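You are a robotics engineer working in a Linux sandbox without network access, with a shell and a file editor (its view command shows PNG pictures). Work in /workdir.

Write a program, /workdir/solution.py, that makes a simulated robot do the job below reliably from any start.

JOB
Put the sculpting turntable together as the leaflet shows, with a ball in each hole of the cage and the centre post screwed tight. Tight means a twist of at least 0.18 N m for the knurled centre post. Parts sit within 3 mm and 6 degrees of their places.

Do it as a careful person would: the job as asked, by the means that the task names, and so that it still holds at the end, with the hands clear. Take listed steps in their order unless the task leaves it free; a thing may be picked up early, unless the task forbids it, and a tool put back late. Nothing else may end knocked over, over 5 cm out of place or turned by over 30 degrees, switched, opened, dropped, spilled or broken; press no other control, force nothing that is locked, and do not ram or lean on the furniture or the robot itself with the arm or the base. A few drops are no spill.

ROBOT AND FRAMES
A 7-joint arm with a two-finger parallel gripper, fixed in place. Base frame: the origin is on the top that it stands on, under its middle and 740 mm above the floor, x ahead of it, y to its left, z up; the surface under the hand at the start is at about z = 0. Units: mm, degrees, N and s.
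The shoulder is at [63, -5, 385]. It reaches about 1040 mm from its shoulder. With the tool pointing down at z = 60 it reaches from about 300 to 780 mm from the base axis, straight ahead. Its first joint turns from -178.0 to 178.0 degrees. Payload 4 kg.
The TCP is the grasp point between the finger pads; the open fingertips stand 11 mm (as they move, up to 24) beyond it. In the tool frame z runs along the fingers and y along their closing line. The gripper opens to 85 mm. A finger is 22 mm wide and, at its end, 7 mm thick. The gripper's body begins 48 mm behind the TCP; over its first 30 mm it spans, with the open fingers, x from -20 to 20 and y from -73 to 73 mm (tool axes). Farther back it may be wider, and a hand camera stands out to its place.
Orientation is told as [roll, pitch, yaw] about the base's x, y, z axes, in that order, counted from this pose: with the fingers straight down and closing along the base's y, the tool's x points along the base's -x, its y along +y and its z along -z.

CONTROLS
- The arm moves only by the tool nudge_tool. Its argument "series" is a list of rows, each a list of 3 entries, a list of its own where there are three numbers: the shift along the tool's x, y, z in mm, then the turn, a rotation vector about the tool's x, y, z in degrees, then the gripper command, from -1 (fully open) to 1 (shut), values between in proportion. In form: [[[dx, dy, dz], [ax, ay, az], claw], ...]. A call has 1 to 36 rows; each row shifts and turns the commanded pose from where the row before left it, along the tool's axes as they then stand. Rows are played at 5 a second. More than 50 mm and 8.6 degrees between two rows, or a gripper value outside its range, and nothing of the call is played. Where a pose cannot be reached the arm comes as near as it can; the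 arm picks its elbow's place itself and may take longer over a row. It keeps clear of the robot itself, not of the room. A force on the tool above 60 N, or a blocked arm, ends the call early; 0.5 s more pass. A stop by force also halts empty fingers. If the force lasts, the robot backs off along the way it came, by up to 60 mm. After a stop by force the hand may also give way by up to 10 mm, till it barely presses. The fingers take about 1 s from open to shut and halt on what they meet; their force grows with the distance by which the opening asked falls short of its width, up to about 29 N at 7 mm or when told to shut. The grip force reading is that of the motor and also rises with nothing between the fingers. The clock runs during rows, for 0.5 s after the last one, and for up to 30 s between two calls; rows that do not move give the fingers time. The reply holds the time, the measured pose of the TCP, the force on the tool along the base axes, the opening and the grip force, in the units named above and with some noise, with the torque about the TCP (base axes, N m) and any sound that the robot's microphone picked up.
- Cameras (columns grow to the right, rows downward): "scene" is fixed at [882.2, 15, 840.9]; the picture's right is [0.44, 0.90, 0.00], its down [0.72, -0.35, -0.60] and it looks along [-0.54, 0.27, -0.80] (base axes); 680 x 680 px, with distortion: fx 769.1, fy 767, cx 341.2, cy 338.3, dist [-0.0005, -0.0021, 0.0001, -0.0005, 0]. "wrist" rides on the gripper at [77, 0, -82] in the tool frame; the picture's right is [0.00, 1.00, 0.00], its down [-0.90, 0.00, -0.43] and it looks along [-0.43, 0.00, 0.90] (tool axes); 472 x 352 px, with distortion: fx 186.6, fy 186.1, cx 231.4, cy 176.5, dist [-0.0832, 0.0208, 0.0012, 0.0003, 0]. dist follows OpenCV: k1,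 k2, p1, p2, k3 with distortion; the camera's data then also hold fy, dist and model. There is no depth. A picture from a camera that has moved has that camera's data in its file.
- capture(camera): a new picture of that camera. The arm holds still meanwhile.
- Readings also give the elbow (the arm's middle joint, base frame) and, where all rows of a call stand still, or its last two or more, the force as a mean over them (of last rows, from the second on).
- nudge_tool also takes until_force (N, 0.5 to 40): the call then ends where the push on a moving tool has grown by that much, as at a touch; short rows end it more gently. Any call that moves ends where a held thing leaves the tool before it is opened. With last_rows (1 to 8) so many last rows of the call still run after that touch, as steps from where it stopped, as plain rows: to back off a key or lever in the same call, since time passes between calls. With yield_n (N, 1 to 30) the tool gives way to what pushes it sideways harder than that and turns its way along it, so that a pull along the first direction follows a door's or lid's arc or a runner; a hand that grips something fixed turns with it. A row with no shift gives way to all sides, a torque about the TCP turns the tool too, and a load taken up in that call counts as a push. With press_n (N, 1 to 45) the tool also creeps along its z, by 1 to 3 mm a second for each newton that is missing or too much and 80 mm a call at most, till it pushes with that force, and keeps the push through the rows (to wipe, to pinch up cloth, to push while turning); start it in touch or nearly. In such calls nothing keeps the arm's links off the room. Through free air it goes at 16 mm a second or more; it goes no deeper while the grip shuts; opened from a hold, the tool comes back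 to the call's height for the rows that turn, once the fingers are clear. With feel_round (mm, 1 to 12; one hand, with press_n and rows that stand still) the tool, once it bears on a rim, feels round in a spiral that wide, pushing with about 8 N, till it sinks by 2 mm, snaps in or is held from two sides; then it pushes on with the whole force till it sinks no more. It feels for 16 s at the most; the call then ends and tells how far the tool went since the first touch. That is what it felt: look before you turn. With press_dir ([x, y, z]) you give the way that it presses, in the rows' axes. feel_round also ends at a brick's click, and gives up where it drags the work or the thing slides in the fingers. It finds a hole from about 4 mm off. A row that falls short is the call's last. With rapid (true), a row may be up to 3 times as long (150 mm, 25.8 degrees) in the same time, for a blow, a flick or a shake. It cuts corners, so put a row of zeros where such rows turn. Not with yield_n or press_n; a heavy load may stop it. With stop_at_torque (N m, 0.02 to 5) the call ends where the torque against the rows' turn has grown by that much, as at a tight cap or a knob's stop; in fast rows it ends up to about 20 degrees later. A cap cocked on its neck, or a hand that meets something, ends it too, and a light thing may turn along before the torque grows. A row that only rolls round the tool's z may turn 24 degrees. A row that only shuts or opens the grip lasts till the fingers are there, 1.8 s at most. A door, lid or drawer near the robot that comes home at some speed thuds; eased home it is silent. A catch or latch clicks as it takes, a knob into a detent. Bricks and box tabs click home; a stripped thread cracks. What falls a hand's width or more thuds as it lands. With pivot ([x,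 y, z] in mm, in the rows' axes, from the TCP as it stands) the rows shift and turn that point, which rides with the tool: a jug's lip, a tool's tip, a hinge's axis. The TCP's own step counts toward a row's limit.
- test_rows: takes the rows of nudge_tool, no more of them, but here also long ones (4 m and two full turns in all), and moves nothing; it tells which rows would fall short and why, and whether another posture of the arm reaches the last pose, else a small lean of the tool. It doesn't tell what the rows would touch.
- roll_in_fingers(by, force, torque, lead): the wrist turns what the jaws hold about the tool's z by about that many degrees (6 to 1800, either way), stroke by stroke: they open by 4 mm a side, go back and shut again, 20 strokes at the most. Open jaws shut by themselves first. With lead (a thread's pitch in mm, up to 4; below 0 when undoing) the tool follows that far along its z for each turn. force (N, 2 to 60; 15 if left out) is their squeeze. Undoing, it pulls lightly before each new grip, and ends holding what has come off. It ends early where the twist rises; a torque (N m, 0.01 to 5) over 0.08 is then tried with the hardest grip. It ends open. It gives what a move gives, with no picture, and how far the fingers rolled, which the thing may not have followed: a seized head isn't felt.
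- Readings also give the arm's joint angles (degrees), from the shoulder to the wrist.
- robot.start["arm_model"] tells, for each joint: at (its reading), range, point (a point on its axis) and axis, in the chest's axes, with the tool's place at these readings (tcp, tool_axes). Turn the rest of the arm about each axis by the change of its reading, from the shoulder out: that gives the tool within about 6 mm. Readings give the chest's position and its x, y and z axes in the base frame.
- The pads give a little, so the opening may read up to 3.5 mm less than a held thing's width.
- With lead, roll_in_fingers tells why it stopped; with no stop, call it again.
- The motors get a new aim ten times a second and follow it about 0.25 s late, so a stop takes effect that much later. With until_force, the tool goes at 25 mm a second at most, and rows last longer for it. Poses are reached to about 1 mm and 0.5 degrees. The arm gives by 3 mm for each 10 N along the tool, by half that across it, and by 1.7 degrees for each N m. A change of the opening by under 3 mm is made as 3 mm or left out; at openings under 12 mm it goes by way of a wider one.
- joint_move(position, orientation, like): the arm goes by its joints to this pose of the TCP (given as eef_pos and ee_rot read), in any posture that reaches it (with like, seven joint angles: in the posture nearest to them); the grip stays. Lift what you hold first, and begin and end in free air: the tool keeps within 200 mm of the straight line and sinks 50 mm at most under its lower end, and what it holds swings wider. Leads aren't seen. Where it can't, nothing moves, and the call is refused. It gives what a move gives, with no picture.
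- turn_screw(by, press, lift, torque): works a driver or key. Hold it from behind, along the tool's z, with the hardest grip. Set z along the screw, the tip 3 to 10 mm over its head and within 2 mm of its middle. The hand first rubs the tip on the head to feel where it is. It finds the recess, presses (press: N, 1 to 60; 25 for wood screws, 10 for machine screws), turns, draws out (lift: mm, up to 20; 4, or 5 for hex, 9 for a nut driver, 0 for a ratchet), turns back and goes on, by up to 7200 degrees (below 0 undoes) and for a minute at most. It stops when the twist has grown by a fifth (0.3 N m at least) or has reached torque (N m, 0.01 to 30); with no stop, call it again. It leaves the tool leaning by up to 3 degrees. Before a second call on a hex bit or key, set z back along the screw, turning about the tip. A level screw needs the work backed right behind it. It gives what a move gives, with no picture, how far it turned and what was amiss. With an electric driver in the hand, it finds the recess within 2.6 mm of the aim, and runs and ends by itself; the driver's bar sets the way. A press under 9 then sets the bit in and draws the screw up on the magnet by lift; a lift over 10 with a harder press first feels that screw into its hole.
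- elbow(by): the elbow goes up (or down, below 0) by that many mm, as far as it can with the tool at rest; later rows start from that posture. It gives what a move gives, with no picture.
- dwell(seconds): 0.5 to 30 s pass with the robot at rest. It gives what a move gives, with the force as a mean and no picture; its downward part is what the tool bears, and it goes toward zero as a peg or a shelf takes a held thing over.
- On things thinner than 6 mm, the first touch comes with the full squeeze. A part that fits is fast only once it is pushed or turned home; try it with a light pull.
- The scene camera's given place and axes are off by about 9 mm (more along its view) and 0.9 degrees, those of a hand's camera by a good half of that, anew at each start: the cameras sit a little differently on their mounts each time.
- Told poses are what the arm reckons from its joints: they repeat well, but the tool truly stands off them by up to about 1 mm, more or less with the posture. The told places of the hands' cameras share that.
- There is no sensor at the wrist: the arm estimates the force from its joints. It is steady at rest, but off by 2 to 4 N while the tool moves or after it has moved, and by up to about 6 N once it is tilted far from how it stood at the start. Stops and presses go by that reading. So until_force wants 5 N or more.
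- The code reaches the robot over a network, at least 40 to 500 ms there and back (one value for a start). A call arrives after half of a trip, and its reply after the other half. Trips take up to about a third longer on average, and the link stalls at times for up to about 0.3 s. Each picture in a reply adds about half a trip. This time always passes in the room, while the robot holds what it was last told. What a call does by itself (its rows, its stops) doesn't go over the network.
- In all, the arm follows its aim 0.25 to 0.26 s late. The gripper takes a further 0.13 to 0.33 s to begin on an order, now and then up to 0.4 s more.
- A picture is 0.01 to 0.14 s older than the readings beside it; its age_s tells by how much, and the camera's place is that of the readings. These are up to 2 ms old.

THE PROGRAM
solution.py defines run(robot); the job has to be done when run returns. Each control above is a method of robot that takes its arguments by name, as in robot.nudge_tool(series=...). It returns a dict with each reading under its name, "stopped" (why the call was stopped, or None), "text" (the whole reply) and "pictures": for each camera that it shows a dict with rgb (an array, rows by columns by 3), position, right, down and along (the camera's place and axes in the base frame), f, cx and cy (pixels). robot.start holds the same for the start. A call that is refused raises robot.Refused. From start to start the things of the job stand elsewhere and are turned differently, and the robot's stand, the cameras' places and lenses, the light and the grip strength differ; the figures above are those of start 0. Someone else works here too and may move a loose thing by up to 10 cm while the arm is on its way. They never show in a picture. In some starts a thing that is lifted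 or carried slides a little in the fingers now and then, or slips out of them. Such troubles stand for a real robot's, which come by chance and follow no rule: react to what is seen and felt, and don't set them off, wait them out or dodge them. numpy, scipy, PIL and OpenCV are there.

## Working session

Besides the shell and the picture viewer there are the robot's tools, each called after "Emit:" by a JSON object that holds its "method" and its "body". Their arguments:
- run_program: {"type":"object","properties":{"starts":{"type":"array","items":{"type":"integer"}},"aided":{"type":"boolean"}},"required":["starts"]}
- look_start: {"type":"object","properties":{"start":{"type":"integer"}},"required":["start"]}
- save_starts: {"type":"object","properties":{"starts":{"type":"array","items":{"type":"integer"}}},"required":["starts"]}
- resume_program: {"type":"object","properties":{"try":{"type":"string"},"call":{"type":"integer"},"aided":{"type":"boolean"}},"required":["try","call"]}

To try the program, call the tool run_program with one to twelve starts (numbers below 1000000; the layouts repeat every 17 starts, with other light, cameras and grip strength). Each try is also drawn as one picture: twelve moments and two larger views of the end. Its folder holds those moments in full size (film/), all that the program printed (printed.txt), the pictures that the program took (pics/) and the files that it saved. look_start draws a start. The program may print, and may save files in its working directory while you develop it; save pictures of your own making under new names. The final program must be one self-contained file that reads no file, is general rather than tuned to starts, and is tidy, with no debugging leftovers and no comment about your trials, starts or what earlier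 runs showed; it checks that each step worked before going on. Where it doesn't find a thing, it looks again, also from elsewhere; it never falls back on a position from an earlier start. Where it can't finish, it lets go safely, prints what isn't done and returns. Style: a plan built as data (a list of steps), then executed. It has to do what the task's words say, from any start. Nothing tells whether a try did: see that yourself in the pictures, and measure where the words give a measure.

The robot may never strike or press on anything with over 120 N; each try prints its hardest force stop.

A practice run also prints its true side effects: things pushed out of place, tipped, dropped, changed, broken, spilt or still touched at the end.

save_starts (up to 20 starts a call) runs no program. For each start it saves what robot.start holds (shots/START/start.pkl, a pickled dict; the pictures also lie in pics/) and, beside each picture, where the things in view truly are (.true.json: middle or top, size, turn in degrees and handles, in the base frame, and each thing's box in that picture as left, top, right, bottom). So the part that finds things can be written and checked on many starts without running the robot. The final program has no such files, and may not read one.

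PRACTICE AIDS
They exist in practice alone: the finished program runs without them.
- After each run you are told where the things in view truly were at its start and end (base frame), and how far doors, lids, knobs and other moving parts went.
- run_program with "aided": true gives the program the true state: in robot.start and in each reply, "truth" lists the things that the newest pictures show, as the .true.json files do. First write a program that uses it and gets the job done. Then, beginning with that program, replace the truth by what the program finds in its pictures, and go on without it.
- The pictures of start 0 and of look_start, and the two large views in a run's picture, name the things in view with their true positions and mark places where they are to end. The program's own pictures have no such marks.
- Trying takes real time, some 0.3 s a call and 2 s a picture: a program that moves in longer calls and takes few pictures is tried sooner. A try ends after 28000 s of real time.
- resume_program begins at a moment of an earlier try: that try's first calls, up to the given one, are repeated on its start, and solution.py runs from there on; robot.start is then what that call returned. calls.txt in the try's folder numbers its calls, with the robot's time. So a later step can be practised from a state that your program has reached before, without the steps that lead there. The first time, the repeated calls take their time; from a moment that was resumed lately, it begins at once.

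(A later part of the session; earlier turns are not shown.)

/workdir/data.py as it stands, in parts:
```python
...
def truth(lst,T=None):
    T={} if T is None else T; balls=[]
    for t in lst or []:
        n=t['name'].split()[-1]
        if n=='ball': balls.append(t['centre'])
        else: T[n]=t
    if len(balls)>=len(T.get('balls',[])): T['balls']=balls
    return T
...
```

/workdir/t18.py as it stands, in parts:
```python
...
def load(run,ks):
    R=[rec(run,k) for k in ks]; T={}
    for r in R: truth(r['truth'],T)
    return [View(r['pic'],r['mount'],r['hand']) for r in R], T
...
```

```bash
cd /workdir; cat src/3_job.py | head -370
```

```text
# ---------------------------------------------------------------- the job

SURVEY_Z, LOOKOUT_Z, OVER_POST_Z, CARRY_Z, BALL_CARRY_Z = 300.0, 220.0, 195.0, 140.0, 95.0
LOOKOUTS = ((-250, 30), (250, 0), (0, -40), (-400, 100), (420, 0), (-200, -230), (200, -250))
TWISTS = np.arange(-140.0, 141.0, 10.0)
STUD_TOP, THREAD_START, THREAD_PITCH = 84.0, 81.0, 1.25
SLIDE = 6.5                         # how far a part may have slid down in the fingers
TIGHT, ROLL_TORQUE = 0.18, 0.22     # N m: what the job asks for, and where the rolling ends
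PIN_SLANT = 82.0                    # the angle of pin and fingers at which the post can be stood up
MAX_LEAN = 63.0                     # how far the hand can lean close to the board
SELF_RIGHTING = 27.0                # the tilt from which the post settles on its head


@dataclass
class Hold:
    """How a part sits in the fingers."""
    part: Part
    grip: Grip
    offset: np.ndarray              # from the TCP to its underside, in the tool frame
    slant: float                    # how far its axis is turned about the fingers' closing line
    misses: int = 0                 # how often it did not get to its place

    @classmethod
    def seen(cls, part, grip, lie, arm):
        """The hold on a part that lay so; the fingers turn it square to their closing line."""
        x, y, z = frame(lie)[:, 2] @ arm.axes
        slant = np.arctan2(np.copysign(np.hypot(x, y), x) if part is POST and abs(z) < 0.7 else x, -z)
        x, _, z = (on_axis(lie, grip.along) - arm.p) @ arm.axes
        offset = [x - grip.along * np.sin(slant), grip.aside, z + grip.along * np.cos(slant)]
        return cls(part, grip, np.array(offset), float(np.degrees(slant)))

    @property
    def upright(self):
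        return abs(self.slant) < 45.0

    def lie(self, pose):
        point, tilt = pose.p + pose.axes @ self.offset, self.slant - pose.lean
        return lie_at(point, point[2], pose.yaw + 180.0 * (tilt > 0), abs(tilt))

    def pose_for(self, point, yaw, tilt=0.0):
        """The pose of the hand that brings the part's underside to a point."""
        pose = Pose(np.array(point[:3]), yaw, self.slant - tilt)
        return pose.shifted(-pose.axes @ self.offset)

    def corners(self, pose):
        """Points that span the part."""
        lie = self.lie(pose)
        levels = ([(0.0, 17.0), (17.0, 17.0), (70.0, 5.0)] if self.part is POST
                  else [(0.0, self.part.radius), (self.part.face, self.part.radius)])
        return lie[:3] + np.vstack([circle(z * UP, r, 24)[0] for z, r in levels]) @ frame(lie).T


class Job:
    def __init__(self, robot):
        self.robot = robot
        self.arm = Arm(robot)
        self.mount, self.calibrated = np.zeros(6), False
        self.bench = None
        self.hold = None
        self.overviews = self.sweep()
        self.lost_at = None             # where a part last went missing
        self.blanks = []                # where the fingers reached for a part in vain
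        self.strictness = 1.0           # eased when a whole search finds nothing
        self.twist = None               # the twist that the post has borne, once it is tight

    # ------------------------------------------------------------ getting about

    def view_of(self, picture):
        """A picture of the hand's camera, without the fingers and what they hold."""
        view = View(picture, self.mount, (self.arm.p, self.arm.axes, self.arm.opening))
        if self.hold:
            view.hide(self.hold.corners(self.arm.pose), 4)
        return view

    def look(self):
        reply = self.robot.capture(camera="wrist")
        DEV.view("look", reply, self.view_of(reply["pictures"]["wrist"]), self.mount)  #dev
        if self.hold: DEV.lie(self.hold.part.name, self.hold.lie(replace(self.arm.pose, p=self.arm.p)), 0, 0)  #dev
        return self.view_of(reply["pictures"]["wrist"])

    def go(self, goal):
        """Goes to a pose, over whatever stands in the way."""
        self.cross(goal)
        if self.arm.tangled:
            self.untangle()
            self.cross(goal)
        self.arm.move(goal, 120.0)

    def cross(self, goal):
        """Brings the hand over a pose. It travels as upright as it can, and leans on the spot."""
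        here = self.arm.pose
        if gap(here.p, goal.p) < 15.0 and abs(wrap(here.yaw - goal.yaw)) + abs(here.lean - goal.lean) < 15.0:
            return
        low = [BALL_CARRY_Z] if self.hold and self.hold.part is BALL else []
        for z in low + [CARRY_Z, 190.0, 250.0, 320.0]:
            first, last = (pose.level(max(z, pose.p[2])) for pose in (here, goal))
            steep, flat = sorted((first, last), key=lambda pose: -abs(pose.lean))
            middle = replace(steep, lean=flat.lean)
            if all(map(self.clear, way(first, middle, 100.0) + way(middle, last, 100.0))):
                break
        for pose in (first, middle, last):
            self.arm.move(pose, 150.0 if self.hold else 250.0)

    def rise(self, z):
        self.arm.move(self.arm.pose.level(max(self.arm.p[2], z)), 80.0)

    def untangle(self):
        """Puts the arm's posture right, high over the board's front edge."""
        point = self.bench.point(0.0, -BOARD_HALF[1])
        point = at(ARM_AXIS, 330.0) + 450.0 * unit(bearing(point))
        self.cross(Pose(point, yaw_for(point, np.clip(self.arm.pose.twist, -120.0, 120.0))))
        self.arm.untangle()

    def clear(self, pose):
        if self.hold and self.bench.room(self.hold.corners(pose)).min() < 8.0:
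            return False
        return self.bench.hand_room(pose, self.arm.opening).min() > 5.0

    def easiest(self, poses, opening, twist=0.0, but=None, axis=UP):
        """Of some poses, the one with the most room that is nearest to a twist and to an axis."""
        def cost(rank, pose):
            room = self.bench.hand_room(pose.shifted(4.0 * UP), opening, but)
            if room.min() < -2.5 or not (pose.reachable and pose.shifted(30.0 * UP).reachable):
                return np.inf
            tight = np.sum(np.maximum(10.0 - room, 0.0) ** 2) / 50.0 + 20.0 * max(-room.min(), 0.0)
            skew = np.degrees(np.linalg.norm(pose.axes[:, 2] + axis))
            return tight + abs(pose.twist - twist) / 90.0 + rank / len(poses) / 4.0 + skew / 5.0

        costs = [cost(rank, pose) for rank, pose in enumerate(poses)]
        if not np.isfinite(costs).any():
            raise Trouble("there is no room for the hand")
        return poses[int(np.argmin(costs))]

    def look_at(self, point, z, back, twist=0.0):
        """Takes a picture from over a point; back moves the camera toward it."""
        reach = np.clip(gap(point, ARM_AXIS), 290.0, 680.0)
        point = at(ARM_AXIS, z) + reach * unit(bearing(point))
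        poses = [Pose(point + rise * UP + back * unit(yaw), yaw)
                 for rise in (0.0, 70.0) for yaw in yaw_for(point, TWISTS)]
        self.go(self.easiest(poses, self.arm.opening, twist))
        return self.look()

    # ------------------------------------------------------------ the first look round

    def find_foot(self, views):
        for view in views:
            chart = Chart([view], at(ARM_AXIS, FOOT.seat + FOOT.face), 860.0, 2.5)
            for _, point in chart.peaks(foot_score(chart), FOOT.least, 100.0):
                return lie_at(point, FOOT.seat)
        raise Trouble("the foot is not in sight")

    def sweep(self):
        """The pictures of the start, then more from high up, further and further round the robot."""
        pictures, start = self.robot.start["pictures"], bearing(self.arm.p)
        yield from [View(pictures["scene"]), self.view_of(pictures["wrist"])]
        for swing in (0, 35, -35, 70, -70, 105, -105):
            point = at(ARM_AXIS, SURVEY_Z + 60.0) + 420.0 * unit(np.clip(start + swing, -110, 110))
            self.rise(SURVEY_Z)
            self.arm.move(Pose(point, yaw_for(point, 0.0)))
            yield self.look()

    def circle_foot(self):
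        """Pictures of the foot from four sides, high up and then low down; returns them and its lie."""
        foot, views = self.find_foot(self.overviews), []
        self.rise(SURVEY_Z + 10.0)
        side = np.copysign(1.0, self.arm.state["joint angles"][6])
        for z, twists in ((SURVEY_Z, (120, 40, -40, -120)), (CARRY_Z - 10.0, (-120, -40, 40, 120))):
            for twist in twists:
                yaw = yaw_for(foot, side * twist)
                self.arm.move(Pose(at(foot, z) + 30.0 * unit(yaw), yaw))
                views.append(self.look())
                if z == SURVEY_Z:
                    foot = self.find_foot(views[-1:])
        return views, foot

    def take_stock(self, views):
        """Notes the loose parts that the views show; of balls, those on the tray."""
        for part, count in ((CAGE, 1), (PLATE, 1), (BUSH, 1), (BALL, 6), (POST, 1)):
            found = [entry for view in views for entry in self.bench.spot(part, [view], view.origin, 260.0)]
            kept = []
            for _, lie in sorted(found, key=lambda entry: -entry[0]):
                if all(gap(lie, other) > 25.0 for other in kept) and (part is not BALL or lie[2] > BOARD_TOP):
                    kept.append(lie)
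            self.bench.loose += [(part, lie) for lie in kept[:count]]
        return self.bench.loose

    def survey(self):
        """Finds the foot, the board and the parts, and learns how the hand's camera sits."""
        views, foot = self.circle_foot()
        foot = self.calibrate(views, [(FOOT, foot)], (14, 9, 5, 3, 2), (2.0, 1.0, 0.0))
        self.bench = Bench(views[:4], foot)
        lookouts = [self.look_at(self.bench.point(x, y), LOOKOUT_Z, 20.0) for x, y in LOOKOUTS[:3]]
        loose = self.take_stock(lookouts)
        discs = [(FOOT, foot)] + [entry for entry in loose if entry[0] in DISCS]
        foot = self.calibrate(views + lookouts, discs, (6, 4, 2.5, 1.5, 1.5), (2.5, 2.5, 2.5))
        self.bench = Bench(views[:4], foot, loose)
        self.calibrated = True

    def calibrate(self, views, parts, reaches, turns):
        """Fits the camera's mount so that all views agree on where some parts are.

        turns tell how far the camera may be turned about its axes. Returns the first part's lie.
        """
        def shape(figures, eye):
            lies = figures.reshape(-1, 6)
            return joined(*[drawn(part, lie, eye) for (part, _), lie in zip(parts, lies)])

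        guess = np.concatenate([lie for _, lie in parts] + [self.mount])
        spread = np.r_[np.tile((25, 25, 0, 0, 0, 0), len(parts)), 25, 25, 25, turns]
        figures, share = fit(views, shape, guess, spread, reaches, remount=True)
        DEV.note("calibration", figures[-6:].round(2), figures[:2].round(2), share)  #dev
        if share < 0.55:
            raise Trouble("the pictures do not agree")
        self.mount = figures[-6:]
        return figures[:6]

    def surveyed(self):
        return self.calibrated

    # ------------------------------------------------------------ finding and taking a part

    def search(self, part):
        """Where a loose part may be: where it fell or was last seen, then what lookouts show."""
        if self.lost_at is not None and part in DISCS:
            yield from self.fallen(part, self.lost_at)
        yield from self.bench.lies(part)
        points = [self.bench.point(x, y) for x, y in LOOKOUTS]
        first = self.arm.p if self.lost_at is None else self.lost_at
        for point in [first] + sorted(points, key=lambda point: gap(point, first)):
            try:
                view = self.look_at(point, LOOKOUT_Z, 20.0)
            except Trouble:
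                continue
            yield from [lie for _, lie in self.bench.spot(part, [view], view.origin, 300.0, self.strictness)]
        if part is not BALL:
            yield from self.fallen(part, self.bench.axis)

    def fallen(self, part, point):
        """Looks round a point from all sides for a part that may lean or be perched there."""
        side = np.copysign(1.0, self.arm.pose.twist)
        views = [self.look_at(point, LOOKOUT_Z, 0.0, side * twist) for twist in (135, 45, -45, -135)]
        lie, sure = size_up(part, views, self.bench.landings(part, point))
        if sure > 0.9 * self.strictness * part.sure:
            level = lie_at(lie, self.bench.ground(lie[:3]), spin=lie[3] + lie[5])
            yield lie if part is POST or self.bench.askew(part, lie) else level

    def leads(self, part):
        """What a search finds; places where the fingers have twice reached in vain come last."""
        doubtful = []
        for lie in self.search(part):
            if sum(gap(lie, blank) < 15.0 for blank in self.blanks) < 2:
                yield lie
            else:
                doubtful.append(lie)
        yield from doubtful

    def inspect(self, part, lie):
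        """Looks at a loose part from close by; returns its lie, or None if it is not there."""
        twists = (-50.0, 50.0) if part is POST and not upright(lie) else (0.0,)
        point = on_axis(lie, 25.0 if part is POST else 0.0)
        z = max(on_axis(lie, part.height)[2] + 45.0, 100.0)
        views = [self.look_at(point, z, 20.0, twist) for twist in twists]
        return self.nearest(part, views, lie)

    def nearest(self, part, views, lie):
        """The part of this kind that the views show nearest to where it should be."""
        found = self.bench.spot(part, views, lie, 130.0, self.strictness)
        if part is BALL:
            found.sort(key=lambda entry: gap(entry[1], lie))
        return found[0][1] if found else None

    def grasp_for(self, part, lie):
        """How to take a part that lies so: the grip and the pose of the hand."""
        if part is POST and not upright(lie):
            return self.grasp_for_lying_post(lie)
        grip, axis, poses = part.grip, frame(lie)[:, 2], []
        if gap(lie, self.bench.axis) < {PLATE: PLATE_SHIFT[1], BUSH: 105.0}.get(part, 0.0):
            grip = replace(grip, opening=grip.width + 7.5, along=min(grip.along + 2.0, 14.0))
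        wedged = part is BUSH and lie[4] > 15.0
        skews = (0.0, -8.0, 8.0) + ((-20.0, 20.0, -35.0, 35.0, -50.0, 50.0) if wedged else ())
        for skew, yaw in product(skews, yaw_for(lie, TWISTS)):
            if abs(axis @ unit(yaw + 90.0)) < (0.45 if wedged else 0.1):
                lean = np.degrees(np.arctan2(axis @ unit(yaw), axis[2]))
                pose = Pose(on_axis(lie, grip.along + 5.0), yaw, lean + skew)
                pose = pose.shifted(-grip.aside * pose.axes[:, 1])
                poses.append(pose.backed(tip_reach(grip.width) - 5.0))
        return grip, self.easiest(poses, grip.opening, but=part, axis=axis)

    def grasp_for_lying_post(self, lie):
        """By the pin with a leaning hand, ready to be stood up; else anyhow, to be laid better."""
        course, tilt = lie[3:5]
        pins, sides = (PIN_GRIP, NARROW_PIN_GRIP), (course + 180.0, course)
        straight = [(grip, course + 180.0, PIN_SLANT - tilt) for grip in pins]
        straight += [(grip, yaw, 0.0) for grip in (*pins, SIDE_HEAD_GRIP) for yaw in sides]
        awkward = [(grip, yaw + skew, lean) for lean in (0.0, 20.0, -20.0)
                   for skew in (0.0, 18.0, -18.0, 36.0, -36.0) for grip in pins for yaw in sides]
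        across = [(FACE_HEAD_GRIP, yaw + 90.0 + skew, lean) for lean in (0.0, 15.0, -15.0, 30.0, -30.0)
                  for skew in (0.0, 18.0, -18.0, 36.0, -36.0) for yaw in sides]
        for ways, depths in ((straight, (8, 7, 6, 5)), (straight, (4, 3, 2)), (awkward, (7, 5, 3)),
                             (across, (-7,))):
            for grip, yaw, lean in ways:
                for depth in depths:
                    pose = Pose(on_axis(lie, grip.along), yaw, lean)
                    pose = pose.backed(tip_reach(grip.width) - depth)
                    stages = ((0.0, grip.width), (0.0, grip.opening), (45.0, grip.opening))
                    if pose.reachable and all(
                            self.bench.hand_room(pose.backed(back), opening, POST).min() > 2.0
                            for back, opening in stages):
                        return grip, pose
        raise Trouble("there is no room to take the post")

    def approach(self, part):
        """Brings the open fingers over a part; returns its lie, the grip and the pose to take it in."""
        for lie in self.leads(part):
            self.bench.forget(part, lie)
            if part is POST:
                lie = self.inspect(part, lie)
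            for _ in range(5):
                if lie is None:
                    break
                grip, pose = self.grasp_for(part, lie)
                self.arm.fingers(grip.opening)
                self.bench.loose.append((part, lie))
                lying = part is POST and not upright(lie)
                self.go(pose.backed(42.0 if lying else part.height - grip.along + 22.0))
                self.bench.forget(part, lie)
                if self.bench.askew(part, lie):
                    return lie, grip, pose
                view = self.look()
                seen, sure = locate(part, [view], [lie], 5.0, STILL_LYING if lying else LEVEL)
                if sure > self.strictness * part.sure and gap(seen, lie) < 4.0:
                    shift = on_axis(seen, grip.along) - on_axis(lie, grip.along)
                    return seen, grip, pose.shifted(shift)
                lie = self.inspect(part, lie) if part is POST else self.nearest(part, [view], lie)
        self.strictness = max(0.85 * self.strictness, 0.7)
        raise Trouble(f"the {part.name} is not to be found")

    def pick(self, part):
        lie, grip, pose = self.approach(part)
        try:
            self.arm.settle(pose.backed(float((pose.p - self.arm.p) @ pose.axes[:, 2])), 0.8)
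            if self.arm.feel(pose, 22.0) > 3.0:
                raise Trouble(f"the fingers met something on their way to the {part.name}")
            self.arm.grip(grip.width)
        except Trouble:
            self.arm.fingers(grip.opening)
            self.arm.move(pose.backed(50.0), 60.0)
            self.bench.loose.append((part, lie))
            self.blanks.append(lie)
            self.lost_at = lie[:3]
            raise
        self.blanks, self.strictness, self.lost_at = [], 1.0, None
        self.hold = Hold.seen(part, grip, lie, self.arm)
        DEV.note("hold", part.name, self.hold.offset.round(1), round(self.hold.slant, 1))  #dev
        self.arm.move(self.arm.pose.shifted(self.bench.way_out(part, lie)), 40.0)
        if self.bench.askew(part, lie):
            self.set_down()
            raise Trouble(f"the {part.name} lay askew and has been laid flat")

    # ------------------------------------------------------------ putting a part somewhere

    def lower(self, goal, within, press=3.0, rounds=0):
        """Brings the held part straight down, feeling round for its hole if it rests too high.

        Returns whether the hand got within so much of the goal.
        """
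        self.arm.settle(goal.level(self.arm.pose.p[2]))
        for left in range(rounds, -1, -1):
```

```bash
cd /workdir; cat src/3_job.py | tail -n +371
```

```text
            self.arm.feel(self.arm.pose.level(goal.p[2] - press))
            DEV.note("short", self.hold.part.name, round(self.arm.p[2] - goal.p[2], 1))  #dev
            if self.arm.p[2] - goal.p[2] < within:
                return True
            if left:
                self.arm.play([self.arm.pose] * 3, press_n=8.0, feel_round=4.0)
        return False

    def release(self, rise=45.0):
        """Opens the fingers and draws them back; a finger inside the plate stays where it is."""
        grip, self.hold = self.hold.grip, None
        if grip.aside:
            self.arm.fingers(grip.width + 7.0, -2.3 * self.arm.axes[:, 1])
        else:
            self.arm.fingers(grip.opening)
        self.arm.move(self.arm.pose.backed(rise), 60.0)

    def free_spots(self, radius):
        """Level places on the board with this much room round them, the roomy and near first."""
        bench = self.bench
        points = [bench.point(x, y) for x in range(-260, 261, 20) for y in range(-100, 81, 20)]
        rooms = [(min(bench.room(at(point, 0.0)) - radius, 30.0), point) for point in points
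                 if bench.ground(point, radius) == bench.ground(point, -0.7 * radius) == BOARD_TOP]
        rooms.sort(key=lambda entry: gap(entry[1], self.arm.p) - 20.0 * entry[0])
        return [point for room, point in rooms[:40] if room > 6.0]

    def set_down(self):
        """Lays the held part on a free place; the post across the arm, so that it is easy to take."""
        hold = self.hold
        lying = hold.part is POST and not hold.upright
        tilt = np.copysign(101.0, hold.slant) if lying else hold.slant - np.clip(hold.slant, -25.0, 35.0)
        poses = []
        for point in self.free_spots(55.0 if hold.part is POST else hold.part.radius):
            for yaw in yaw_for(point, np.array([-90.0, 90.0] if lying else [0.0, -60.0, 60.0, -120.0, 120.0])):
                shift = 16.5 * UP + np.sign(tilt) * 35.0 * unit(yaw) if lying else ORIGIN
                poses.append(hold.pose_for(point + shift, yaw, tilt))
        goal = self.easiest(poses, hold.grip.opening)
        self.go(goal.shifted(55.0 * UP))
        self.arm.feel(goal.shifted(-4.0 * UP), 22.0)
        self.bench.loose.append((hold.part, hold.lie(self.arm.pose)))
        self.release()

    # ------------------------------------------------------------ the turntable

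    def see_top(self, view, by=(FOOT, CAGE, PLATE, BUSH)):
        """Finds the turntable by the topmost of some parts; returns how far it had moved, if seen."""
        built = self.bench.built
        index = max(k for k, (part, _) in enumerate(built) if part in by)
        part, old = built[index]
        spins = np.arange(-28.0, 29.0, 4.0) if part is CAGE else [0.0]
        lie, sure = locate(part, [view], [old + (0, 0, 0, 0, 0, spin) for spin in spins], 110.0)
        if sure < part.sure:
            return np.inf
        if self.bench.astray(part, lie):
            raise Trouble("the plate has shifted on the balls")
        self.bench.top_seen(index, lie)
        return gap(lie, old)

    def aim(self, twist=0.0):
        """With a part in the hand: looks at the turntable till it holds still; returns the hand's yaw."""
        back = 45.0 if self.hold.part is POST else 70.0
        for further, aside in ((0, 0), (0, 0), (15, -25), (15, -25), (-15, -50), (-15, -50)):
            if self.see_top(self.look_at(self.bench.axis, CARRY_Z, back + further, twist + aside)) < 4.0:
                return self.arm.pose.yaw
        raise Trouble("the turntable is not to be seen standing still")

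    def stack(self, part):
        """Puts a part over the spindle."""
        if not self.hold:
            self.pick(part)
        yaw = self.aim()
        above = self.hold.pose_for(at(self.bench.axis, STUD_TOP + 12.0), yaw)
        self.go(above)
        if not self.lower(self.hold.pose_for(at(self.bench.axis, part.seat), yaw), SLIDE, rounds=2):
            self.arm.move(self.arm.pose.level(above.p[2]), 60.0)
            raise Trouble(f"the {part.name} did not go down to its place")
        self.release()

    def sits(self, part):
        """Whether a part is seen in its place on the spindle."""
        bench = self.bench
        bench.take_out(part)
        if bench.lies(part):
            return False
        spins = np.arange(0.0, 60.0, 4.0) if part is CAGE else [0.0]
        for twist in (0.0, 60.0, -60.0):
            view = self.look_at(bench.axis, CARRY_Z, 35.0, twist)
            guesses = [lie_at(bench.axis, part.seat, spin=spin) for spin in spins]
            lie, sure = locate(part, [view], guesses, 15.0)
            guesses = [lie + (0, 0, rise, 0, 0, 0) for rise in (0, 6, 12)]
            height = locate(part, [view], guesses, 12.0, RAISED)[0][2]
            if sure > 0.6 and abs(height - part.seat) < 3.5 and not bench.astray(part, lie):
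                bench.built.append((part, lie_at(bench.axis, part.seat)))
                bench.top_seen(-1, lie)
                self.lost_at = None
                return True
        if self.lost_at is None:
            self.lost_at = bench.axis[:3]
        return False

    def holes(self):
        cage = self.bench.placed(CAGE)
        return [at(cage, BALL.seat) + HOLE_CIRCLE * unit(cage[5] + 60.0 * k) for k in range(6)]

    def filled(self, hole):
        return any(part is BALL and gap(lie, hole) < 20.0 for part, lie in self.bench.built)

    def add_ball(self, _):
        empty = [k for k, hole in enumerate(self.holes()) if not self.filled(hole)]
        if not empty:
            return
        if not self.hold:
            self.pick(BALL)
        index = min(empty, key=lambda k: gap(self.holes()[k], self.arm.p))
        for aside in (0.0, 0.0, 30.0, -30.0):
            hole = self.holes()[index]
            inward = wrap(180.0 + heading(hole - self.bench.axis[:3]) - bearing(hole) + aside)
            poses = [self.hold.pose_for(hole + 2.5 * UP, yaw) for yaw in yaw_for(hole, TWISTS)]
            goal = self.easiest(poses, BALL.grip.opening, inward)
            self.go(goal.level(BALL_CARRY_Z))
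            moved = self.see_top(self.look())
            shift = self.holes()[index] - hole
            if moved < 4.0 and np.linalg.norm(shift) < 4.0:
                self.lower(goal.shifted(shift), SLIDE, press=0.0)
                self.release()
                self.bench.built.append((BALL, lie_at(hole + shift, BALL.seat)))
                return
        raise Trouble("the cage is not to be seen standing still")

    def balls_in(self, count):
        """Whether so many balls are seen in the cage's holes. A surprise is looked at from more sides."""
        expected = np.array([self.filled(hole) for hole in self.holes()])
        glitters, full = [], None
        for aside in (0.0, 60.0, -120.0):
            view = self.look_at(self.bench.axis, CARRY_Z, 40.0, wrap(self.arm.pose.twist + aside))
            if np.isfinite(self.see_top(view)):
                glitters.append([glitter(view, at(hole, 43.0)) for hole in self.holes()])
                [DEV.note("hole", hole.round(1), round(glitter(view, at(hole, 43.0)), 3), "true", [t["centre"] for t in DEV.truth or [] if t["name"].endswith("ball") and gap(t["centre"], hole) < 9]) for hole in self.holes()]  #dev
                full = np.mean(glitters, 0) > np.where(expected, 0.026, 0.036)
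                if (full == expected).all():
                    break
        if full is None:
            raise Trouble("the cage is not to be seen")
        self.bench.take_out(BALL)
        self.bench.built += [(BALL, lie_at(hole, BALL.seat)) for hole in np.array(self.holes())[full]]
        return full.sum() >= count

    # ------------------------------------------------------------ the centre post

    def take_post_to_stand(self):
        """Takes the post so that it can be stood up; lays it more handily first if need be."""
        for _ in range(3):
            if not self.hold:
                self.pick(POST)
            by_pin = self.hold.grip in (PIN_GRIP, NARROW_PIN_GRIP)
            if self.hold.upright or (by_pin and 0.0 < self.hold.slant < MAX_LEAN + SELF_RIGHTING):
                return
            self.set_down()
        raise Trouble("the post could not be taken by its pin")

    def stand_post(self):
        """Stands the post on its head, on the empty tray if there is room."""
        self.take_post_to_stand()
        if self.hold.upright:
            self.set_down()
            return
        tilt = max(self.hold.slant - MAX_LEAN, 0.0)
        lift = POST.radius * np.sin(np.radians(tilt)) * UP
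        poses = [self.hold.pose_for(point + lift, yaw, tilt)
                 for point in [self.bench.point(*TRAY_MIDDLE)] + self.free_spots(30.0)
                 for yaw in yaw_for(point, np.array([50.0, 70.0, -50.0]))]
        goal = self.easiest(poses, self.hold.grip.opening, 50.0)
        place = self.hold.lie(goal)[:3] - lift
        self.go(goal.shifted(25.0 * UP))
        self.arm.feel(goal.shifted(-12.0 * UP), 12.0, 6.0)
        self.release(55.0)
        self.bench.loose.append((POST, lie_at(place, place[2])))

    def post_stands(self):
        """Whether the post is seen standing where it was put."""
        for lie in filter(upright, self.bench.lies(POST)):
            seen, sure = locate(POST, [self.look_at(lie, CARRY_Z, 20.0)], [lie], 20.0)
            self.bench.forget(POST, lie)
            if sure > POST.sure:
                self.bench.loose.append((POST, seen))
                return True
            self.lost_at = lie[:3]
        return False

    def start_post(self):
        """Takes the post by its head, sets it on the stud and turns it till the thread holds it."""
        if not self.hold:
            self.pick(POST)
        if not self.hold.upright:
            self.stand_post()
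            self.pick(POST)
        hold, yaw = self.hold, self.aim(110.0)
        above = hold.pose_for(at(self.bench.axis, STUD_TOP + 10.0), yaw)
        self.go(above)
        self.lower(hold.pose_for(at(self.bench.axis, THREAD_START), yaw), 1.5, 4.0, min(hold.misses, 1))
        centre = hold.lie(self.arm.pose)
        self.arm.play([hold.pose_for(centre, yaw - 20.0 * k) for k in range(1, 11)], press_n=5.0)
        if self.arm.feel(self.arm.pose.shifted(7.0 * UP), 6.0, 8.0) < 3.0:
            self.arm.move(self.arm.pose.level(above.p[2]), 20.0)
            raise Trouble("the thread did not take")
        self.release(OVER_POST_Z - self.arm.p[2])

    def post_on_stud(self):
        """Whether the post is seen standing on the stud; notes how high."""
        bench = self.bench
        bench.take_out(POST)
        bench.built.append((POST, lie_at(bench.axis, THREAD_START)))
        self.arm.fingers(FULL_OPEN)
        for twist in (self.arm.pose.twist, 70.0, 0.0, -70.0):
            view = self.look_at(bench.axis, OVER_POST_Z, -40.0, twist)
            self.see_top(view, by=(PLATE,))
            guesses = [lie_at(bench.placed(PLATE), z) for z in np.linspace(POST.seat, THREAD_START, 3)]
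            lie, sure = locate(POST, [view], guesses, 1.0, ON_STUD)
            if sure > 0.45:
                bench.built[-1] = (POST, lie)
                return True
        bench.take_out(POST)
        return False

    def tighten_post(self):
        """Rolls the post down the stud till the twist rises, then pulls it tight."""
        def by_head(point, z):
            return Pose(at(point, z + 4.0 + tip_reach(POST.grip.width)), yaw_for(point, 70.0))

        lie = self.bench.placed(POST)
        grasp = by_head(lie, np.clip(lie[2], POST.seat, THREAD_START - 1.0))
        self.arm.fingers(POST.grip.opening)
        self.go(grasp.level(OVER_POST_Z))
        self.arm.settle(grasp.shifted(25.0 * UP))
        if self.arm.feel(grasp) < 3.0:
            for _ in range(4):
                if self.arm.roll(900.0, ROLL_TORQUE, THREAD_PITCH):
                    break
            self.arm.fingers(POST.grip.opening)
            self.arm.move(by_head(self.arm.p, POST.seat))
            self.twist = self.arm.wring(POST.grip.width, TIGHT)
            self.arm.fingers(POST.grip.opening)
        self.rise(OVER_POST_Z)

    def post_tight(self):
        """Whether the post is seen down on the bush, and has borne the twist."""
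        seated = self.post_on_stud() and self.bench.placed(POST)[2] < POST.seat + 4.0
        if seated and self.twist:
            print(f"The post bore a twist of {self.twist:.2f} N m.")
        return seated and self.twist is not None

    # ------------------------------------------------------------ running the plan

    def attempt(self, title, action, *arguments):
        DEV.note("==", title, action.__name__)  #dev
        try:
            return action(self, *arguments)
        except (Trouble, self.robot.Refused) as trouble:
            print(f"{title}: {trouble}")
            DEV.note("!!", trouble)  #dev
            return False

    def carry_out(self, step):
        """Tries a step once; returns whether it is done."""
        self.attempt(step.title, step.do, *step.arguments)
        if self.hold:
            self.attempt(step.title, Job.recover)
        return not self.hold and self.holds(step)

    def holds(self, step):
        return self.attempt(step.title, step.check, *step.arguments)

    def undone(self, step):
        """Whether an earlier step has come undone; a part that is missing may hide its work."""
        return not self.hold and self.lost_at is None and not self.holds(step)

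    def recover(self):
        """A part did not get to its place: it has fallen, or it is tried again, or taken afresh."""
        if self.arm.load is None:
            self.arm.wait(1.0)
            if self.arm.opening < 4.0:
                self.hold, self.lost_at = None, self.arm.p
                self.rise(CARRY_Z)
                return
            self.hold.misses += 1
        self.hold.misses += 1
        if self.hold.misses > 1:
            self.set_down()

    def lay_aside(self):
        if self.hold:
            self.set_down()

    def withdraw(self):
        """Opens the hand and lifts it clear."""
        self.hold = None
        self.arm.fingers(max(self.arm.opening, POST.grip.opening))
        self.rise(LOOKOUT_Z)


@dataclass(frozen=True)
class Step:
    title: str
    do: Callable
    check: Callable
    arguments: tuple = ()
    tries: int = 10
    upsets: bool = False            # whether a failed try may have undone the step before


PLAN = [
    Step("look the bench over", Job.survey, Job.surveyed, tries=3),
    Step("cage over the spindle", Job.stack, Job.sits, (CAGE,)),
    *[Step(f"ball {n} into the cage", Job.add_ball, Job.balls_in, (n,)) for n in range(1, 7)],
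    Step("plate onto the balls", Job.stack, Job.sits, (PLATE,), 14, upsets=True),
    Step("bush into the plate", Job.stack, Job.sits, (BUSH,), 14, upsets=True),
    Step("centre post stood on its head", Job.stand_post, Job.post_stands),
    Step("centre post onto the stud", Job.start_post, Job.post_on_stud),
    Step("centre post screwed tight", Job.tighten_post, Job.post_tight, tries=6, upsets=True),
]


def run(robot):
    job, number, tries = Job(robot), 0, Counter()
    while number < len(PLAN) and tries[number] < PLAN[number].tries:
        step = PLAN[number]
        tries[number] += 1
        if job.carry_out(step):
            number += 1
        elif step.upsets and job.undone(PLAN[number - 1]):
            number -= 1
    for action in (Job.lay_aside, Job.withdraw):
        job.attempt("letting go", action)
    if number < len(PLAN):
        print("Not done:", "; ".join(step.title for step in PLAN[number:]))
    else:
        print("The turntable is put together.")
```

```bash
cd /workdir; cat dev.py; cat drops.json; cat lg.sh sm.sh foot.py; cat t18.py; cat t13.py; cat t21.py; cat build.py
```

```text
import pickle,numpy as np,time
np.set_printoptions(suppress=True,linewidth=250)
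class Dev:
    log=None; k=0; truth=None; quiet=False; clock=0
    def note(s,*a):
        if s.quiet: return
        if s.log is None: s.log=open('moves.txt','w')
        print(*a,file=s.log,flush=True)
    def reply(s,arm):
        l=arm.state; s.clock=l['clock']
        s.note(' ',l['clock'],l['eef_pos'],l['ee_rot'],'F',l['contact_force'],'Tz',l['torque'][2],'op',l['opening'],'q',np.round(l['joint angles']).astype(int).tolist(),(l['stopped'] or '')[:110],*[(k,v) for k,v in l.items() if v and('sound' in k or 'hear' in k or 'micro' in k)])
    def view(s,name,reply,view,mount):
        s.k+=1; s.truth=reply.get('truth')
        for t in s.truth or []:
            if t['name'].endswith('foot'): s.foot=np.array(t['centre'],float)
        pickle.dump(dict(pic=view.lens,hand=view.hand,mount=np.array(mount),truth=s.truth),open(f'v{s.k:03d}_{name}.pkl','wb'))
        s.note('view',s.k,name)
    def lie(s,name,lie,best,share):
        from scipy.spatial.transform import Rotation
        mid=lie[:3]+Rotation.from_euler('ZYZ',lie[3:],degrees=True).as_matrix()[:,2]*dict(foot=36,cage=8,ball=9.5,plate=10,bush=11.3,post=35)[name]
        T=[t for t in s.truth or [] if t['name'].endswith(name)]; out=''
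        if T:
            t=min(T,key=lambda t:np.linalg.norm(mid-t['centre'])); out=f"ERR {(mid-t['centre']).round(1)} true tilt {t['tilt']} yaw {t['yaw']}"
        s.note('lie',name,lie.round(1),f'match {best:.2f} share {share:.2f}',out)
DEV=Dev()

# forced drops (practice only): drops.json = {start: [[grip width, level distance from the pick], ...]}
import json,os
def _sabotage(s,arm):
    if not hasattr(s,'drops'):
        try: s.drops=json.load(open('/workdir/drops.json')).get(os.getcwd().split('start')[-1],[])
        except Exception: s.drops=[]
        s.origin=None; plain=arm.rows
        def rows(poses):
            R=plain(poses)
            if not arm.load: s.origin=None; return R
            if s.origin is None: s.origin=arm.p
            for drop in s.drops:
                if drop[0]!=arm.load: continue
                for k,q in enumerate(poses):
                    if s.due(drop,q):
                        s.drops.remove(drop); s.note('FORCED DROP',drop)
                        z=[0,0,0]; o=1-2*(arm.load+12)/85.2
                        return R[:min(k+1,24)]+[[z,z,o]]*4+[[z,z,1.0]]*8
                break
            return R
        arm.rows=rows
    if not arm.load: s.origin=None
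def due(s,drop,q):
    # [width, 'far', distance from the pick] or [width, 'near', distance from the foot, below z]
    if drop[1]=='far': return np.hypot(*(q.p-s.origin)[:2])>drop[2]
    return np.hypot(*(q.p-s.foot)[:2])<drop[2] and q.p[2]<(drop[3] if len(drop)>3 else 999) and np.hypot(*(q.p-s.origin)[:2])>25
Dev.due=due
_reply=Dev.reply
def reply(s,arm): _sabotage(s,arm); _reply(s,arm)
Dev.reply=reply
{"47": [[43.0, "near", 110], [53.2, "near", 120], [50.2, "near", 90]], "48": [[43.0, "near", 80], [53.2, "near", 75], [50.2, "near", 72]], "52": [[43.0, "near", 30], [53.2, "near", 90], [50.2, "near", 100]], "54": [[43.0, "near", 55], [53.2, "near", 55], [50.2, "near", 40]], "56": [[43.0, "near", 5, 125], [53.2, "near", 50, 135], [50.2, "near", 15]], "51": [[43.0, "near", 95], [53.2, "near", 150], [50.2, "near", 82], [50.2, "near", 60]], "57": [[10.0, "far", 100], [10.0, "near", 130], [30.8, "near", 110], [30.8, "near", 90]], "58": [[10.0, "near", 140], [30.8, "near", 75], [30.8, "near", 50]], "59": [[10.0, "far", 180], [30.8, "near", 60], [30.8, "near", 100]], "60": [[10.0, "far", 250], [30.8, "near", 30], [30.8, "near", 80]], "61": [[10.0, "near", 100], [30.8, "near", 5, 135], [30.8, "far", 40]], "62": [[10.0, "far", 320], [10.0, "far", 60], [30.8, "near", 85], [30.8, "near", 46]]}#!/bin/bash
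# lg.sh RUN PATTERN [N] [SKIP]: compact log from first match
sed -n "/$2/,\$p" /workdir/runs/$1/moves.txt | grep -v '^sighting' | sed -E 's/stopped in row [0-9]+: the force on the tool changed.*/TOUCH/; s/ Tz [-0-9.]+//; s/, /,/g; s/ +/ /g; s/ true tilt/ tilt/; s/match /m/; s/share /s/; s/\[-?0\.[0-9],-?0\.[0-9],/[/' | ( [ -z "$Q" ] && sed -E 's/ q \[[^]]*\]//' || cat ) | tail -n +$((${4:-0}+1)) | head -${3:-30} | cut -c1-${W:-140}
#!/bin/bash
# summary of runs with prefix $1
for d in /workdir/runs/$1_start*; do echo "$(basename $d): $(grep -c '^view' $d/moves.txt) views; maxq3 $(grep -o 'q \[.*\]' $d/moves.txt | awk -F'[][,]' '{v=$4<0?-$4:$4; if(v>m)m=v; w=$6<0?-$6:$6; if(w>n)n=w} END{print m, "maxq5", n}'); jm $(grep -c joint_move $d/calls.txt)"; grep -v '^Done' $d/printed.txt | cut -c1-150 | uniq -c; done
import sys,re
from data import *
for d in sorted(glob.glob(f'runs/{sys.argv[1]}_start*')):
    step=prev=None; last=None; out=[]
    for l in open(d+'/moves.txt'):
        if l.startswith('=='): prev,step=step,l[3:].strip()
        if l.startswith('view'):
            k=int(l.split()[1]); T=truth(pickle.load(open(f'{d}/v{k:03d}_look.pkl','rb'))['truth'])
            if 'foot' in T:
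                c=np.array(T['foot']['centre'][:2])
                if last is None: last=c
                if np.linalg.norm(c-last)>1.2: out.append(f"v{k} {step.split()[0]}/{step.split()[-1]} {(c-last).astype(int).tolist()}"); last=c
    print(d[5:],'; '.join(out))
import re,sys,time
from data import *
ns=source('1','2'); globals().update(ns); DEV.quiet=True
PARTS={p.name:p for p in (FOOT,CAGE,PLATE,BUSH,POST,BALL)}
def rec(run,k): return pickle.load(open(f'/workdir/runs/{run}/v{k:03d}_look.pkl','rb'))
def load(run,ks):
    R=[rec(run,k) for k in ks]; T={}
    for r in R: truth(r['truth'],T)
    return [View(r['pic'],r['mount'],r['hand']) for r in R], T
def bench(run,T):
    mount=rec(run,12)['mount']; foot=np.array(truth(rec(run,6)['truth'])['foot']['centre'],float)
    B=Bench([View(r['pic'],mount,r['hand']) for r in [rec(run,k) for k in range(1,5)]],lie_at(foot,12))
    for P in (CAGE,PLATE,BUSH):
        if P.name in T:
            c=np.array(T[P.name]['centre'],float); l=lie_at(c,c[2]-P.height/2)
            (B.built if gap(c,foot)<12 else B.loose).append((P,l))
    return B
def draw(v,part,lie):
    im=cv2.resize(v.lens['rgb'],None,fx=1.3,fy=1.3,interpolation=cv2.INTER_CUBIC); p,r=drawn(part,lie,v.origin)
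    for q in (v.project(p[r.any(1)])+.5)*1.3: cv2.circle(im,tuple(int(x) for x in q),1,(255,0,0),-1)
    return im
CASES=[("023_start47",(13,14,15),CAGE),("023_start54",(35,36,37),PLATE),("023_start52",(42,43,44),BUSH),("023_start51",(42,43,44),BUSH),("023_start52",(42,43,44),PLATE),("023_start52",(43,45,47),BUSH),("023_start51",(43,45,47),BUSH),("023_start51",(90,91,92),POST),("023_start51",(93,94,95),POST)]
def case(c):
    run,ks,part=c[:3]; part=PARTS[part]
    V,T=load(run,ks); B=bench(run,T); t0=time.time()
    lie,sure=size_up(part,V,B.landings(part,B.axis if len(c)<4 else np.array(c[3],float)))
    t=T.get(part.name,dict(centre=None,tilt=None))
    print(run,ks,part.name,t['centre'],t['tilt'],f'{time.time()-t0:.1f}s sure {sure:.2f}',on_axis(lie,part.height/2).round(1),lie[3:].round(),flush=True)
    return draw(V[0],part,lie)
if __name__=='__main__':
    from multiprocessing import Pool
    sheet(Pool(2).map(case,[(a,b,c.name) for a,b,c in CASES]),'a',3)
import sys
from data import *
ims=[]
for a in sys.argv[1:]:
    run,k=a.split(':')
    r=pickle.load(open(glob.glob(f'runs/{run}/v{int(k):03d}_*.pkl')[0],'rb'))
    im=cv2.resize(r['pic']['rgb'],None,fx=1.3,fy=1.3,interpolation=cv2.INTER_CUBIC)
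    cv2.putText(im,a,(5,20),0,0.6,(255,0,0),2); ims.append(im)
sheet(ims,'a',3)
import re,glob,sys,numpy as np
from collections import defaultdict
S=defaultdict(list)
for f in sorted(glob.glob('/workdir/runs/0[12][0-9]_start*/moves.txt')):
    run=f.split('/')[-2]
    if run[:3] < '017' or run[:3] in('020','021','022'): continue
    z=0; step=''; nv=0; sight=False; v=0
    for l in open(f):
        if l.startswith('=='): step=l.split()[-1]
        m=re.match(r'  [\d.]+ (\[.*?\])',l)
        if m: z=eval(m[1])[2]
        if l.startswith('view'): v=int(l.split()[1]); sight=False
        if l.startswith('sighting post'): sight=True
        m=re.match(r'lie post \[(.*?)\] match (\S+) share (\S+) ERR \[(.*)\]',l)
        if m and step in('stand_post','start_post','survey') and float(m[3])>0:
            e=np.linalg.norm(np.array(m[4].split(),float)); lie=np.array(m[1].split(),float)
            kind=('lookout' if sight else 'fallen') if z>200 else 'inspect' if sight else 'close'
            if 5<e<12: continue
            S[kind,'up' if lie[4]<45 else 'lying',bool(e<=5)].append((round(np.sqrt(max(float(m[2]),0)*float(m[3])),2),run[1:3]+'/'+run[9:]+':'+str(v)))
for k,v in sorted(S.items()): print(k,len(v),*[f'{a}({b})' for a,b in (sorted(v)[:7] if k[2] else sorted(v)[-7:])])
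"""dev: build.py [final] -> solution.py"""
import sys,glob
src=''.join(open(f).read() for f in sorted(glob.glob('/workdir/src/*.py')))
if 'final' in sys.argv:
    src=''.join(l for l in src.splitlines(True) if not l.rstrip().endswith('#dev')); assert 'DEV' not in src
else:
    src="import sys; sys.path.insert(0,'/workdir')\nfrom dev import Dev; DEV=Dev()\n"+src
compile(src,'solution.py','exec'); open('/workdir/solution.py','w').write(src); print(len(src.splitlines()),'lines')
```

```bash
cd /workdir; python3 foot.py 025; python3 - <<'E'
from data import *
for run in ('025_start58','025_start61','025_start57','025_start60','025_start62'):
    out=[];last=None
    for f in sorted(glob.glob(f'runs/{run}/v*.pkl')):
        T=truth(pickle.load(open(f,'rb'))['truth'])
        if 'foot' in T:
            y=T['foot']['yaw']
            if last is None or abs(y-last)>1.5: out.append((f[-13:-9],y)); last=y
    print(run,out)
E
./lg.sh 025_start58 'tighten_post' 70
```

```text
025_start51 
025_start52 v89 centre/post_on_stud [-1, -1]
025_start54 
025_start56 
025_start57 
025_start58 v85 centre/post_tight [1, 1]; v87 centre/post_tight [0, 3]
025_start59 
025_start60 
025_start61 v59 centre/post_on_stud [-4, -6]; v75 centre/post_tight [-2, 0]
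025_start62 
025_start58 [('v001', -90.0), ('v083', -114.0), ('v085', -120.0), ('v087', -126.0)]
025_start61 [('v001', 0.0), ('v075', -2.0)]
025_start57 [('v001', 0.0)]
025_start60 [('v001', 0.0), ('v090', -3.0)]
025_start62 [('v001', 0.0)]
== centre post screwed tight tighten_post
 761.1 [230.5,-439.8,194.5] [16.1] F [1.1,-0.2,-0.9] op 45.9 
 766.5 [270.5,-428.9,194.6] [-173.7] F [-0.6,0.8,-0.8] op 45.9 
 768.7 [270.6,-428.4,128.8] [-173.9] F [-0.3,-0.4,-0.7] op 45.9 
 769.4 [270.8,-428.6,129.2] [-173.8] F [-0.1,-0.3,-0.7] op 45.9 
 770.2 [270.4,-429.6,128.0] [-173.8] F [-0.2,0.7,0.2] op 45.9 
 771.1 [270.4,-428.8,129.0] [-173.8] F [-0.5,-1.3,-0.7] op 45.9 
 773.9 [270.0,-428.8,103.1] [-173.8] F [-0.8,0.0,-0.5] op 45.9 
 840.0 [268.2,-429.3,101.1] [6.1] F [-0.7,-0.3,-0.7] op 47.2 
rolled 900.0 6 None
 904.8 [268.3,-429.2,98.4] [-94.1] F [-0.1,0.1,-0.1] op 46.9 
rolled 820.0 6 None
 944.1 [268.3,-429.0,97.5] [86.6] F [-0.6,-0.4,-1.0] op 45.2 the twist at the wrist rose to the torque asked for
rolled 219.0 4 the twist at the wrist rose to the torque asked for
 947.7 [268.4,-429.7,100.1] [-174.1] F [-0.7,0.0,-0.6] op 45.2 
 948.9 [268.3,-429.2,99.9] [-176.4] F [-1.9,-0.6,-0.3] op 45.2 
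 950.0 [268.6,-429.2,100.1] [-178.0] F [0.0,-0.1,-0.6] op 45.2 
 951.2 [268.6,-428.6,100.9] [-179.9] F [0.0,1.1,-1.1] op 45.2 
 952.4 [268.4,-429.0,100.5] [177.9] F [-0.7,-0.8,-1.0] op 45.2 
 953.6 [268.1,-429.2,100.6] [175.7] F [0.4,-1.0,0.0] op 45.2 
 954.8 [268.4,-429.1,100.1] [173.8] F [-0.4,-1.1,-0.8] op 45.2 
 956.0 [268.3,-429.3,99.9] [172.0] F [-2.0,0.1,0.4] op 45.2 
 957.1 [268.3,-429.1,100.8] [170.2] F [-0.4,-0.3,2.1] op 45.2 
 958.7 [268.2,-428.9,100.8] [169.6] F [0.7,-0.3,0.0] op 30.0 
 959.9 [268.4,-429.1,100.8] [168.0] F [-0.7,-0.2,2.8] op 29.7 
wring 18 -0.1 43.7
 961.0 [268.4,-429.1,100.8] [166.4] F [0.0,1.5,4.1] op 29.7 
wring 20 0.14 43.6
 962.2 [268.5,-429.2,100.8] [164.3] F [-0.7,1.8,4.0] op 29.7 
wring 22 0.18 43.8
 963.4 [268.5,-429.2,100.7] [162.3] F [-1.1,1.6,3.9] op 29.7 
wring 24 0.28 44.2
 964.6 [268.4,-429.2,100.7] [159.9] F [-0.6,0.7,2.5] op 29.7 
wring 26 0.24 42.9
 965.8 [268.5,-429.1,100.7] [157.9] F [0.2,1.5,2.4] op 29.7 
wring 28 0.22 43.6
 966.9 [268.5,-429.2,100.7] [156.2] F [-1.6,2.5,2.4] op 29.7 
wring 30 0.1 43.7
 968.1 [268.5,-429.2,100.7] [154.0] F [-0.4,3.3,3.3] op 29.7 
wring 32 0.5 44.0
 969.3 [268.6,-429.2,100.6] [152.0] F [-0.7,2.5,5.5] op 29.7 
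wring 34 0.28 43.4
 970.5 [268.6,-429.2,100.6] [150.4] F [-0.1,3.3,5.5] op 29.7 
wring 36 0.56 43.9
 972.5 [267.8,-430.3,98.8] [149.4] F [-0.4,-0.1,0.0] op 45.9 
 974.6 [267.6,-430.3,194.7] [149.4] F [-1.5,0.6,-1.8] op 45.9 
== centre post screwed tight post_tight
 976.2 [267.6,-430.2,194.4] [149.4] F [-1.5,0.6,-1.8] op 84.8 
 977.0 [305.8,-444.8,194.6] [155.6] F [-1.0,0.9,-0.6] op 84.8 
view 81 look
lie plate [ 270.7 -429.5 43.3 0. 0. -6.2] m0.60 s0.79 ERR [1.7 0.5 0.3] tilt 0 yaw -84.0
lie post [ 270.4 -429.8 77.5 0. 0. 0. ] m0.65 s0.67 ERR [2.4 0.2 4.5] tilt 0 yaw 128.0
== centre post onto the stud post_on_stud
view 82 look
lie plate [ 270.5 -429.6 43.3 0. 0. -1.3] m0.60 s0.77 ERR [1.5 0.4 0.3] tilt 0 yaw -84.0
lie post [ 270.2 -429.9 77.7 0. 0. 0. ] m0.65 s0.77 ERR [2.2 0.1 4.7] tilt 0 yaw 128.0
== centre post screwed tight tighten_post
 979.3 [305.8,-444.4,195.0] [155.6] F [-1.1,1.3,-0.6] op 45.9 
 981.0 [269.9,-430.2,195.0] [-174.0] F [-0.3,-0.5,0.4] op 45.9 
 983.2 [270.0,-430.0,129.8] [-174.1] F [-0.7,0.4,-0.4] op 45.9 
 986.0 [270.0,-430.0,104.9] [-174.1] F [-0.4,1.2,-0.2] op 45.9 
 998.8 [269.3,-429.0,105.2] [174.3] F [-0.5,-1.1,0.5] op 46.5 the twist at the wrist rose to the torque asked for
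rolled 1.0 2 the twist at the wrist rose to the torque asked for
 999.8 [269.4,-428.9,100.0] [-173.7] F [-0.7,-0.6,-0.1] op 46.5 
 1001.0 [269.2,-428.9,100.2] [-175.8] F [0.7,0.6,-0.5] op 46.5 
 1002.1 [269.2,-428.9,100.2] [-177.8] F [-0.2,0.0,-1.0] op 46.5 
 1003.3 [269.1,-428.8,101.4] [-179.7] F [-1.2,0.9,-1.0] op 46.5 
 1004.5 [269.8,-429.1,99.9] [178.0] F [-0.8,-0.1,0.7] op 46.5 
 1005.7 [269.2,-428.7,101.0] [176.0] F [0.4,-0.3,-0.7] op 46.5 
 1006.8 [269.2,-428.8,101.0] [174.0] F [0.4,-0.2,-0.7] op 46.5 
```

```bash
cd /workdir; grep -n '^view 5[5-9]\|^==\|!!\|FORCED' runs/025_start61/moves.txt | sed -n '20,60p' | cut -c1-100; ./lg.sh 025_start61 'view 58' 32
```

```text
343:== bush into the plate sits
349:== centre post stood on its head stand_post
430:FORCED DROP [10.0, 'near', 100]
432:!! the part slipped out of the fingers
433:== centre post stood on its head recover
435:== centre post stood on its head post_stands
436:== centre post stood on its head stand_post
501:== centre post stood on its head post_stands
505:view 55 look
507:== centre post onto the stud start_post
509:view 56 look
514:view 57 look
523:view 58 look
527:FORCED DROP [30.8, 'near', 5, 135]
529:!! the part slipped out of the fingers
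530:== centre post onto the stud recover
539:== centre post onto the stud post_on_stud
543:view 59 look
558:== centre post onto the stud start_post
574:FORCED DROP [30.8, 'far', 40]
576:!! the part slipped out of the fingers
577:== centre post onto the stud recover
579:== centre post onto the stud post_on_stud
598:== centre post onto the stud start_post
638:== centre post onto the stud post_on_stud
644:== centre post screwed tight tighten_post
696:== centre post screwed tight post_tight
702:== letting go lay_aside
703:== letting go withdraw
view 58 look
lie post [461.9 235.2 112.8 135.9 0. 0. ] m0.00 s0.00 ERR [-1.1 0.2 -0.2] tilt 0 yaw 113.0
lie bush [429.2 267. 51.4 0. 0. 13.3] m0.84 s0.83 ERR [-0.8 0. 0.7] tilt 0 yaw -152.0
 536.7 [428.7,266.6,140.2] [-44.1] F [0.3,-0.6,-3.3] op 29.5 
FORCED DROP [30.8,'near',5,135]
 540.9 [429.4,268.4,121.5] [-44.1] F [1.2,0.6,1.6] op 10.1 
!! the part slipped out of the fingers
== centre post onto the stud recover
 542.4 [429.4,268.4,121.5] [-44.1] F [1.3,0.5,1.8] op 10.1 
 543.6 [429.3,267.2,139.5] [-44.1] F [1.0,-0.4,-2.1] op 10.1 
 546.8 [269.4,266.8,139.7] [-127.9] F [1.5,-0.3,-1.3] op 10.1 
 547.7 [268.0,267.2,93.6] [-127.8] F [0.1,0.5,-3.0] op 10.1 
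 550.5 [269.0,267.2,59.5] [-127.8] F [-0.1,-1.1,2.0] op 10.1 TOUCH
 551.7 [268.8,267.0,59.5] [-128.3] F [-1.0,-1.5,0.7] op 10.1 TOUCH
 553.2 [268.8,267.0,59.4] [-128.3] F [-0.3,-1.5,0.6] op 46.1 
 555.0 [269.5,266.8,104.1] [-128.3] F [0.3,1.2,-0.2] op 46.1 
== centre post onto the stud post_on_stud
 556.5 [269.4,266.8,103.9] [-128.3] F [0.3,1.4,0.1] op 84.7 
 557.3 [268.6,266.7,141.1] [-128.3] F [0.0,0.3,-2.0] op 84.7 
 559.3 [461.4,291.0,194.3] [-143.8] F [-2.0,-1.0,-1.7] op 84.7 
view 59 look
lie plate [425.7 261.9 43.3 0. 0. -5.2] m0.62 s0.75 ERR [-0.3 -0.1 0.3] tilt 0 yaw 6.0
lie post [427.4 261.2 81.1 0. 0. 0. ] m-0.00 s0.14 ERR [159.4 -4.8 69.1] tilt 0 yaw 30.0
 562.4 [417.1,304.3,194.6] [-74.1] F [2.0,-0.3,0.2] op 84.7 
view 60 look
lie plate [424.7 262.3 43.3 0. 0. -8.2] m0.63 s0.79 ERR [-1.3 0.3 0.3] tilt 0 yaw 6.0
lie post [425.8 262.2 77.4 0. 0. 0. ] m-0.03 s0.08 ERR [157.8 -3.8 65.4] tilt 0 yaw 30.0
 565.5 [459.7,288.9,194.9] [-144.3] F [0.2,0.6,0.0] op 84.7 
view 61 look
lie plate [425.3 261.9 43.3 0. 0. -5.8] m0.63 s0.78 ERR [-0.7 -0.1 0.3] tilt 0 yaw 6.0
lie post [426.7 261.2 82.1 0. 0. 0. ] m-0.02 s0.10 ERR [158.7 -4.8 70.1] tilt 0 yaw 30.0
 568.5 [460.7,242.7,194.7] [145.8] F [-0.4,0.6,-1.2] op 84.7 
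```

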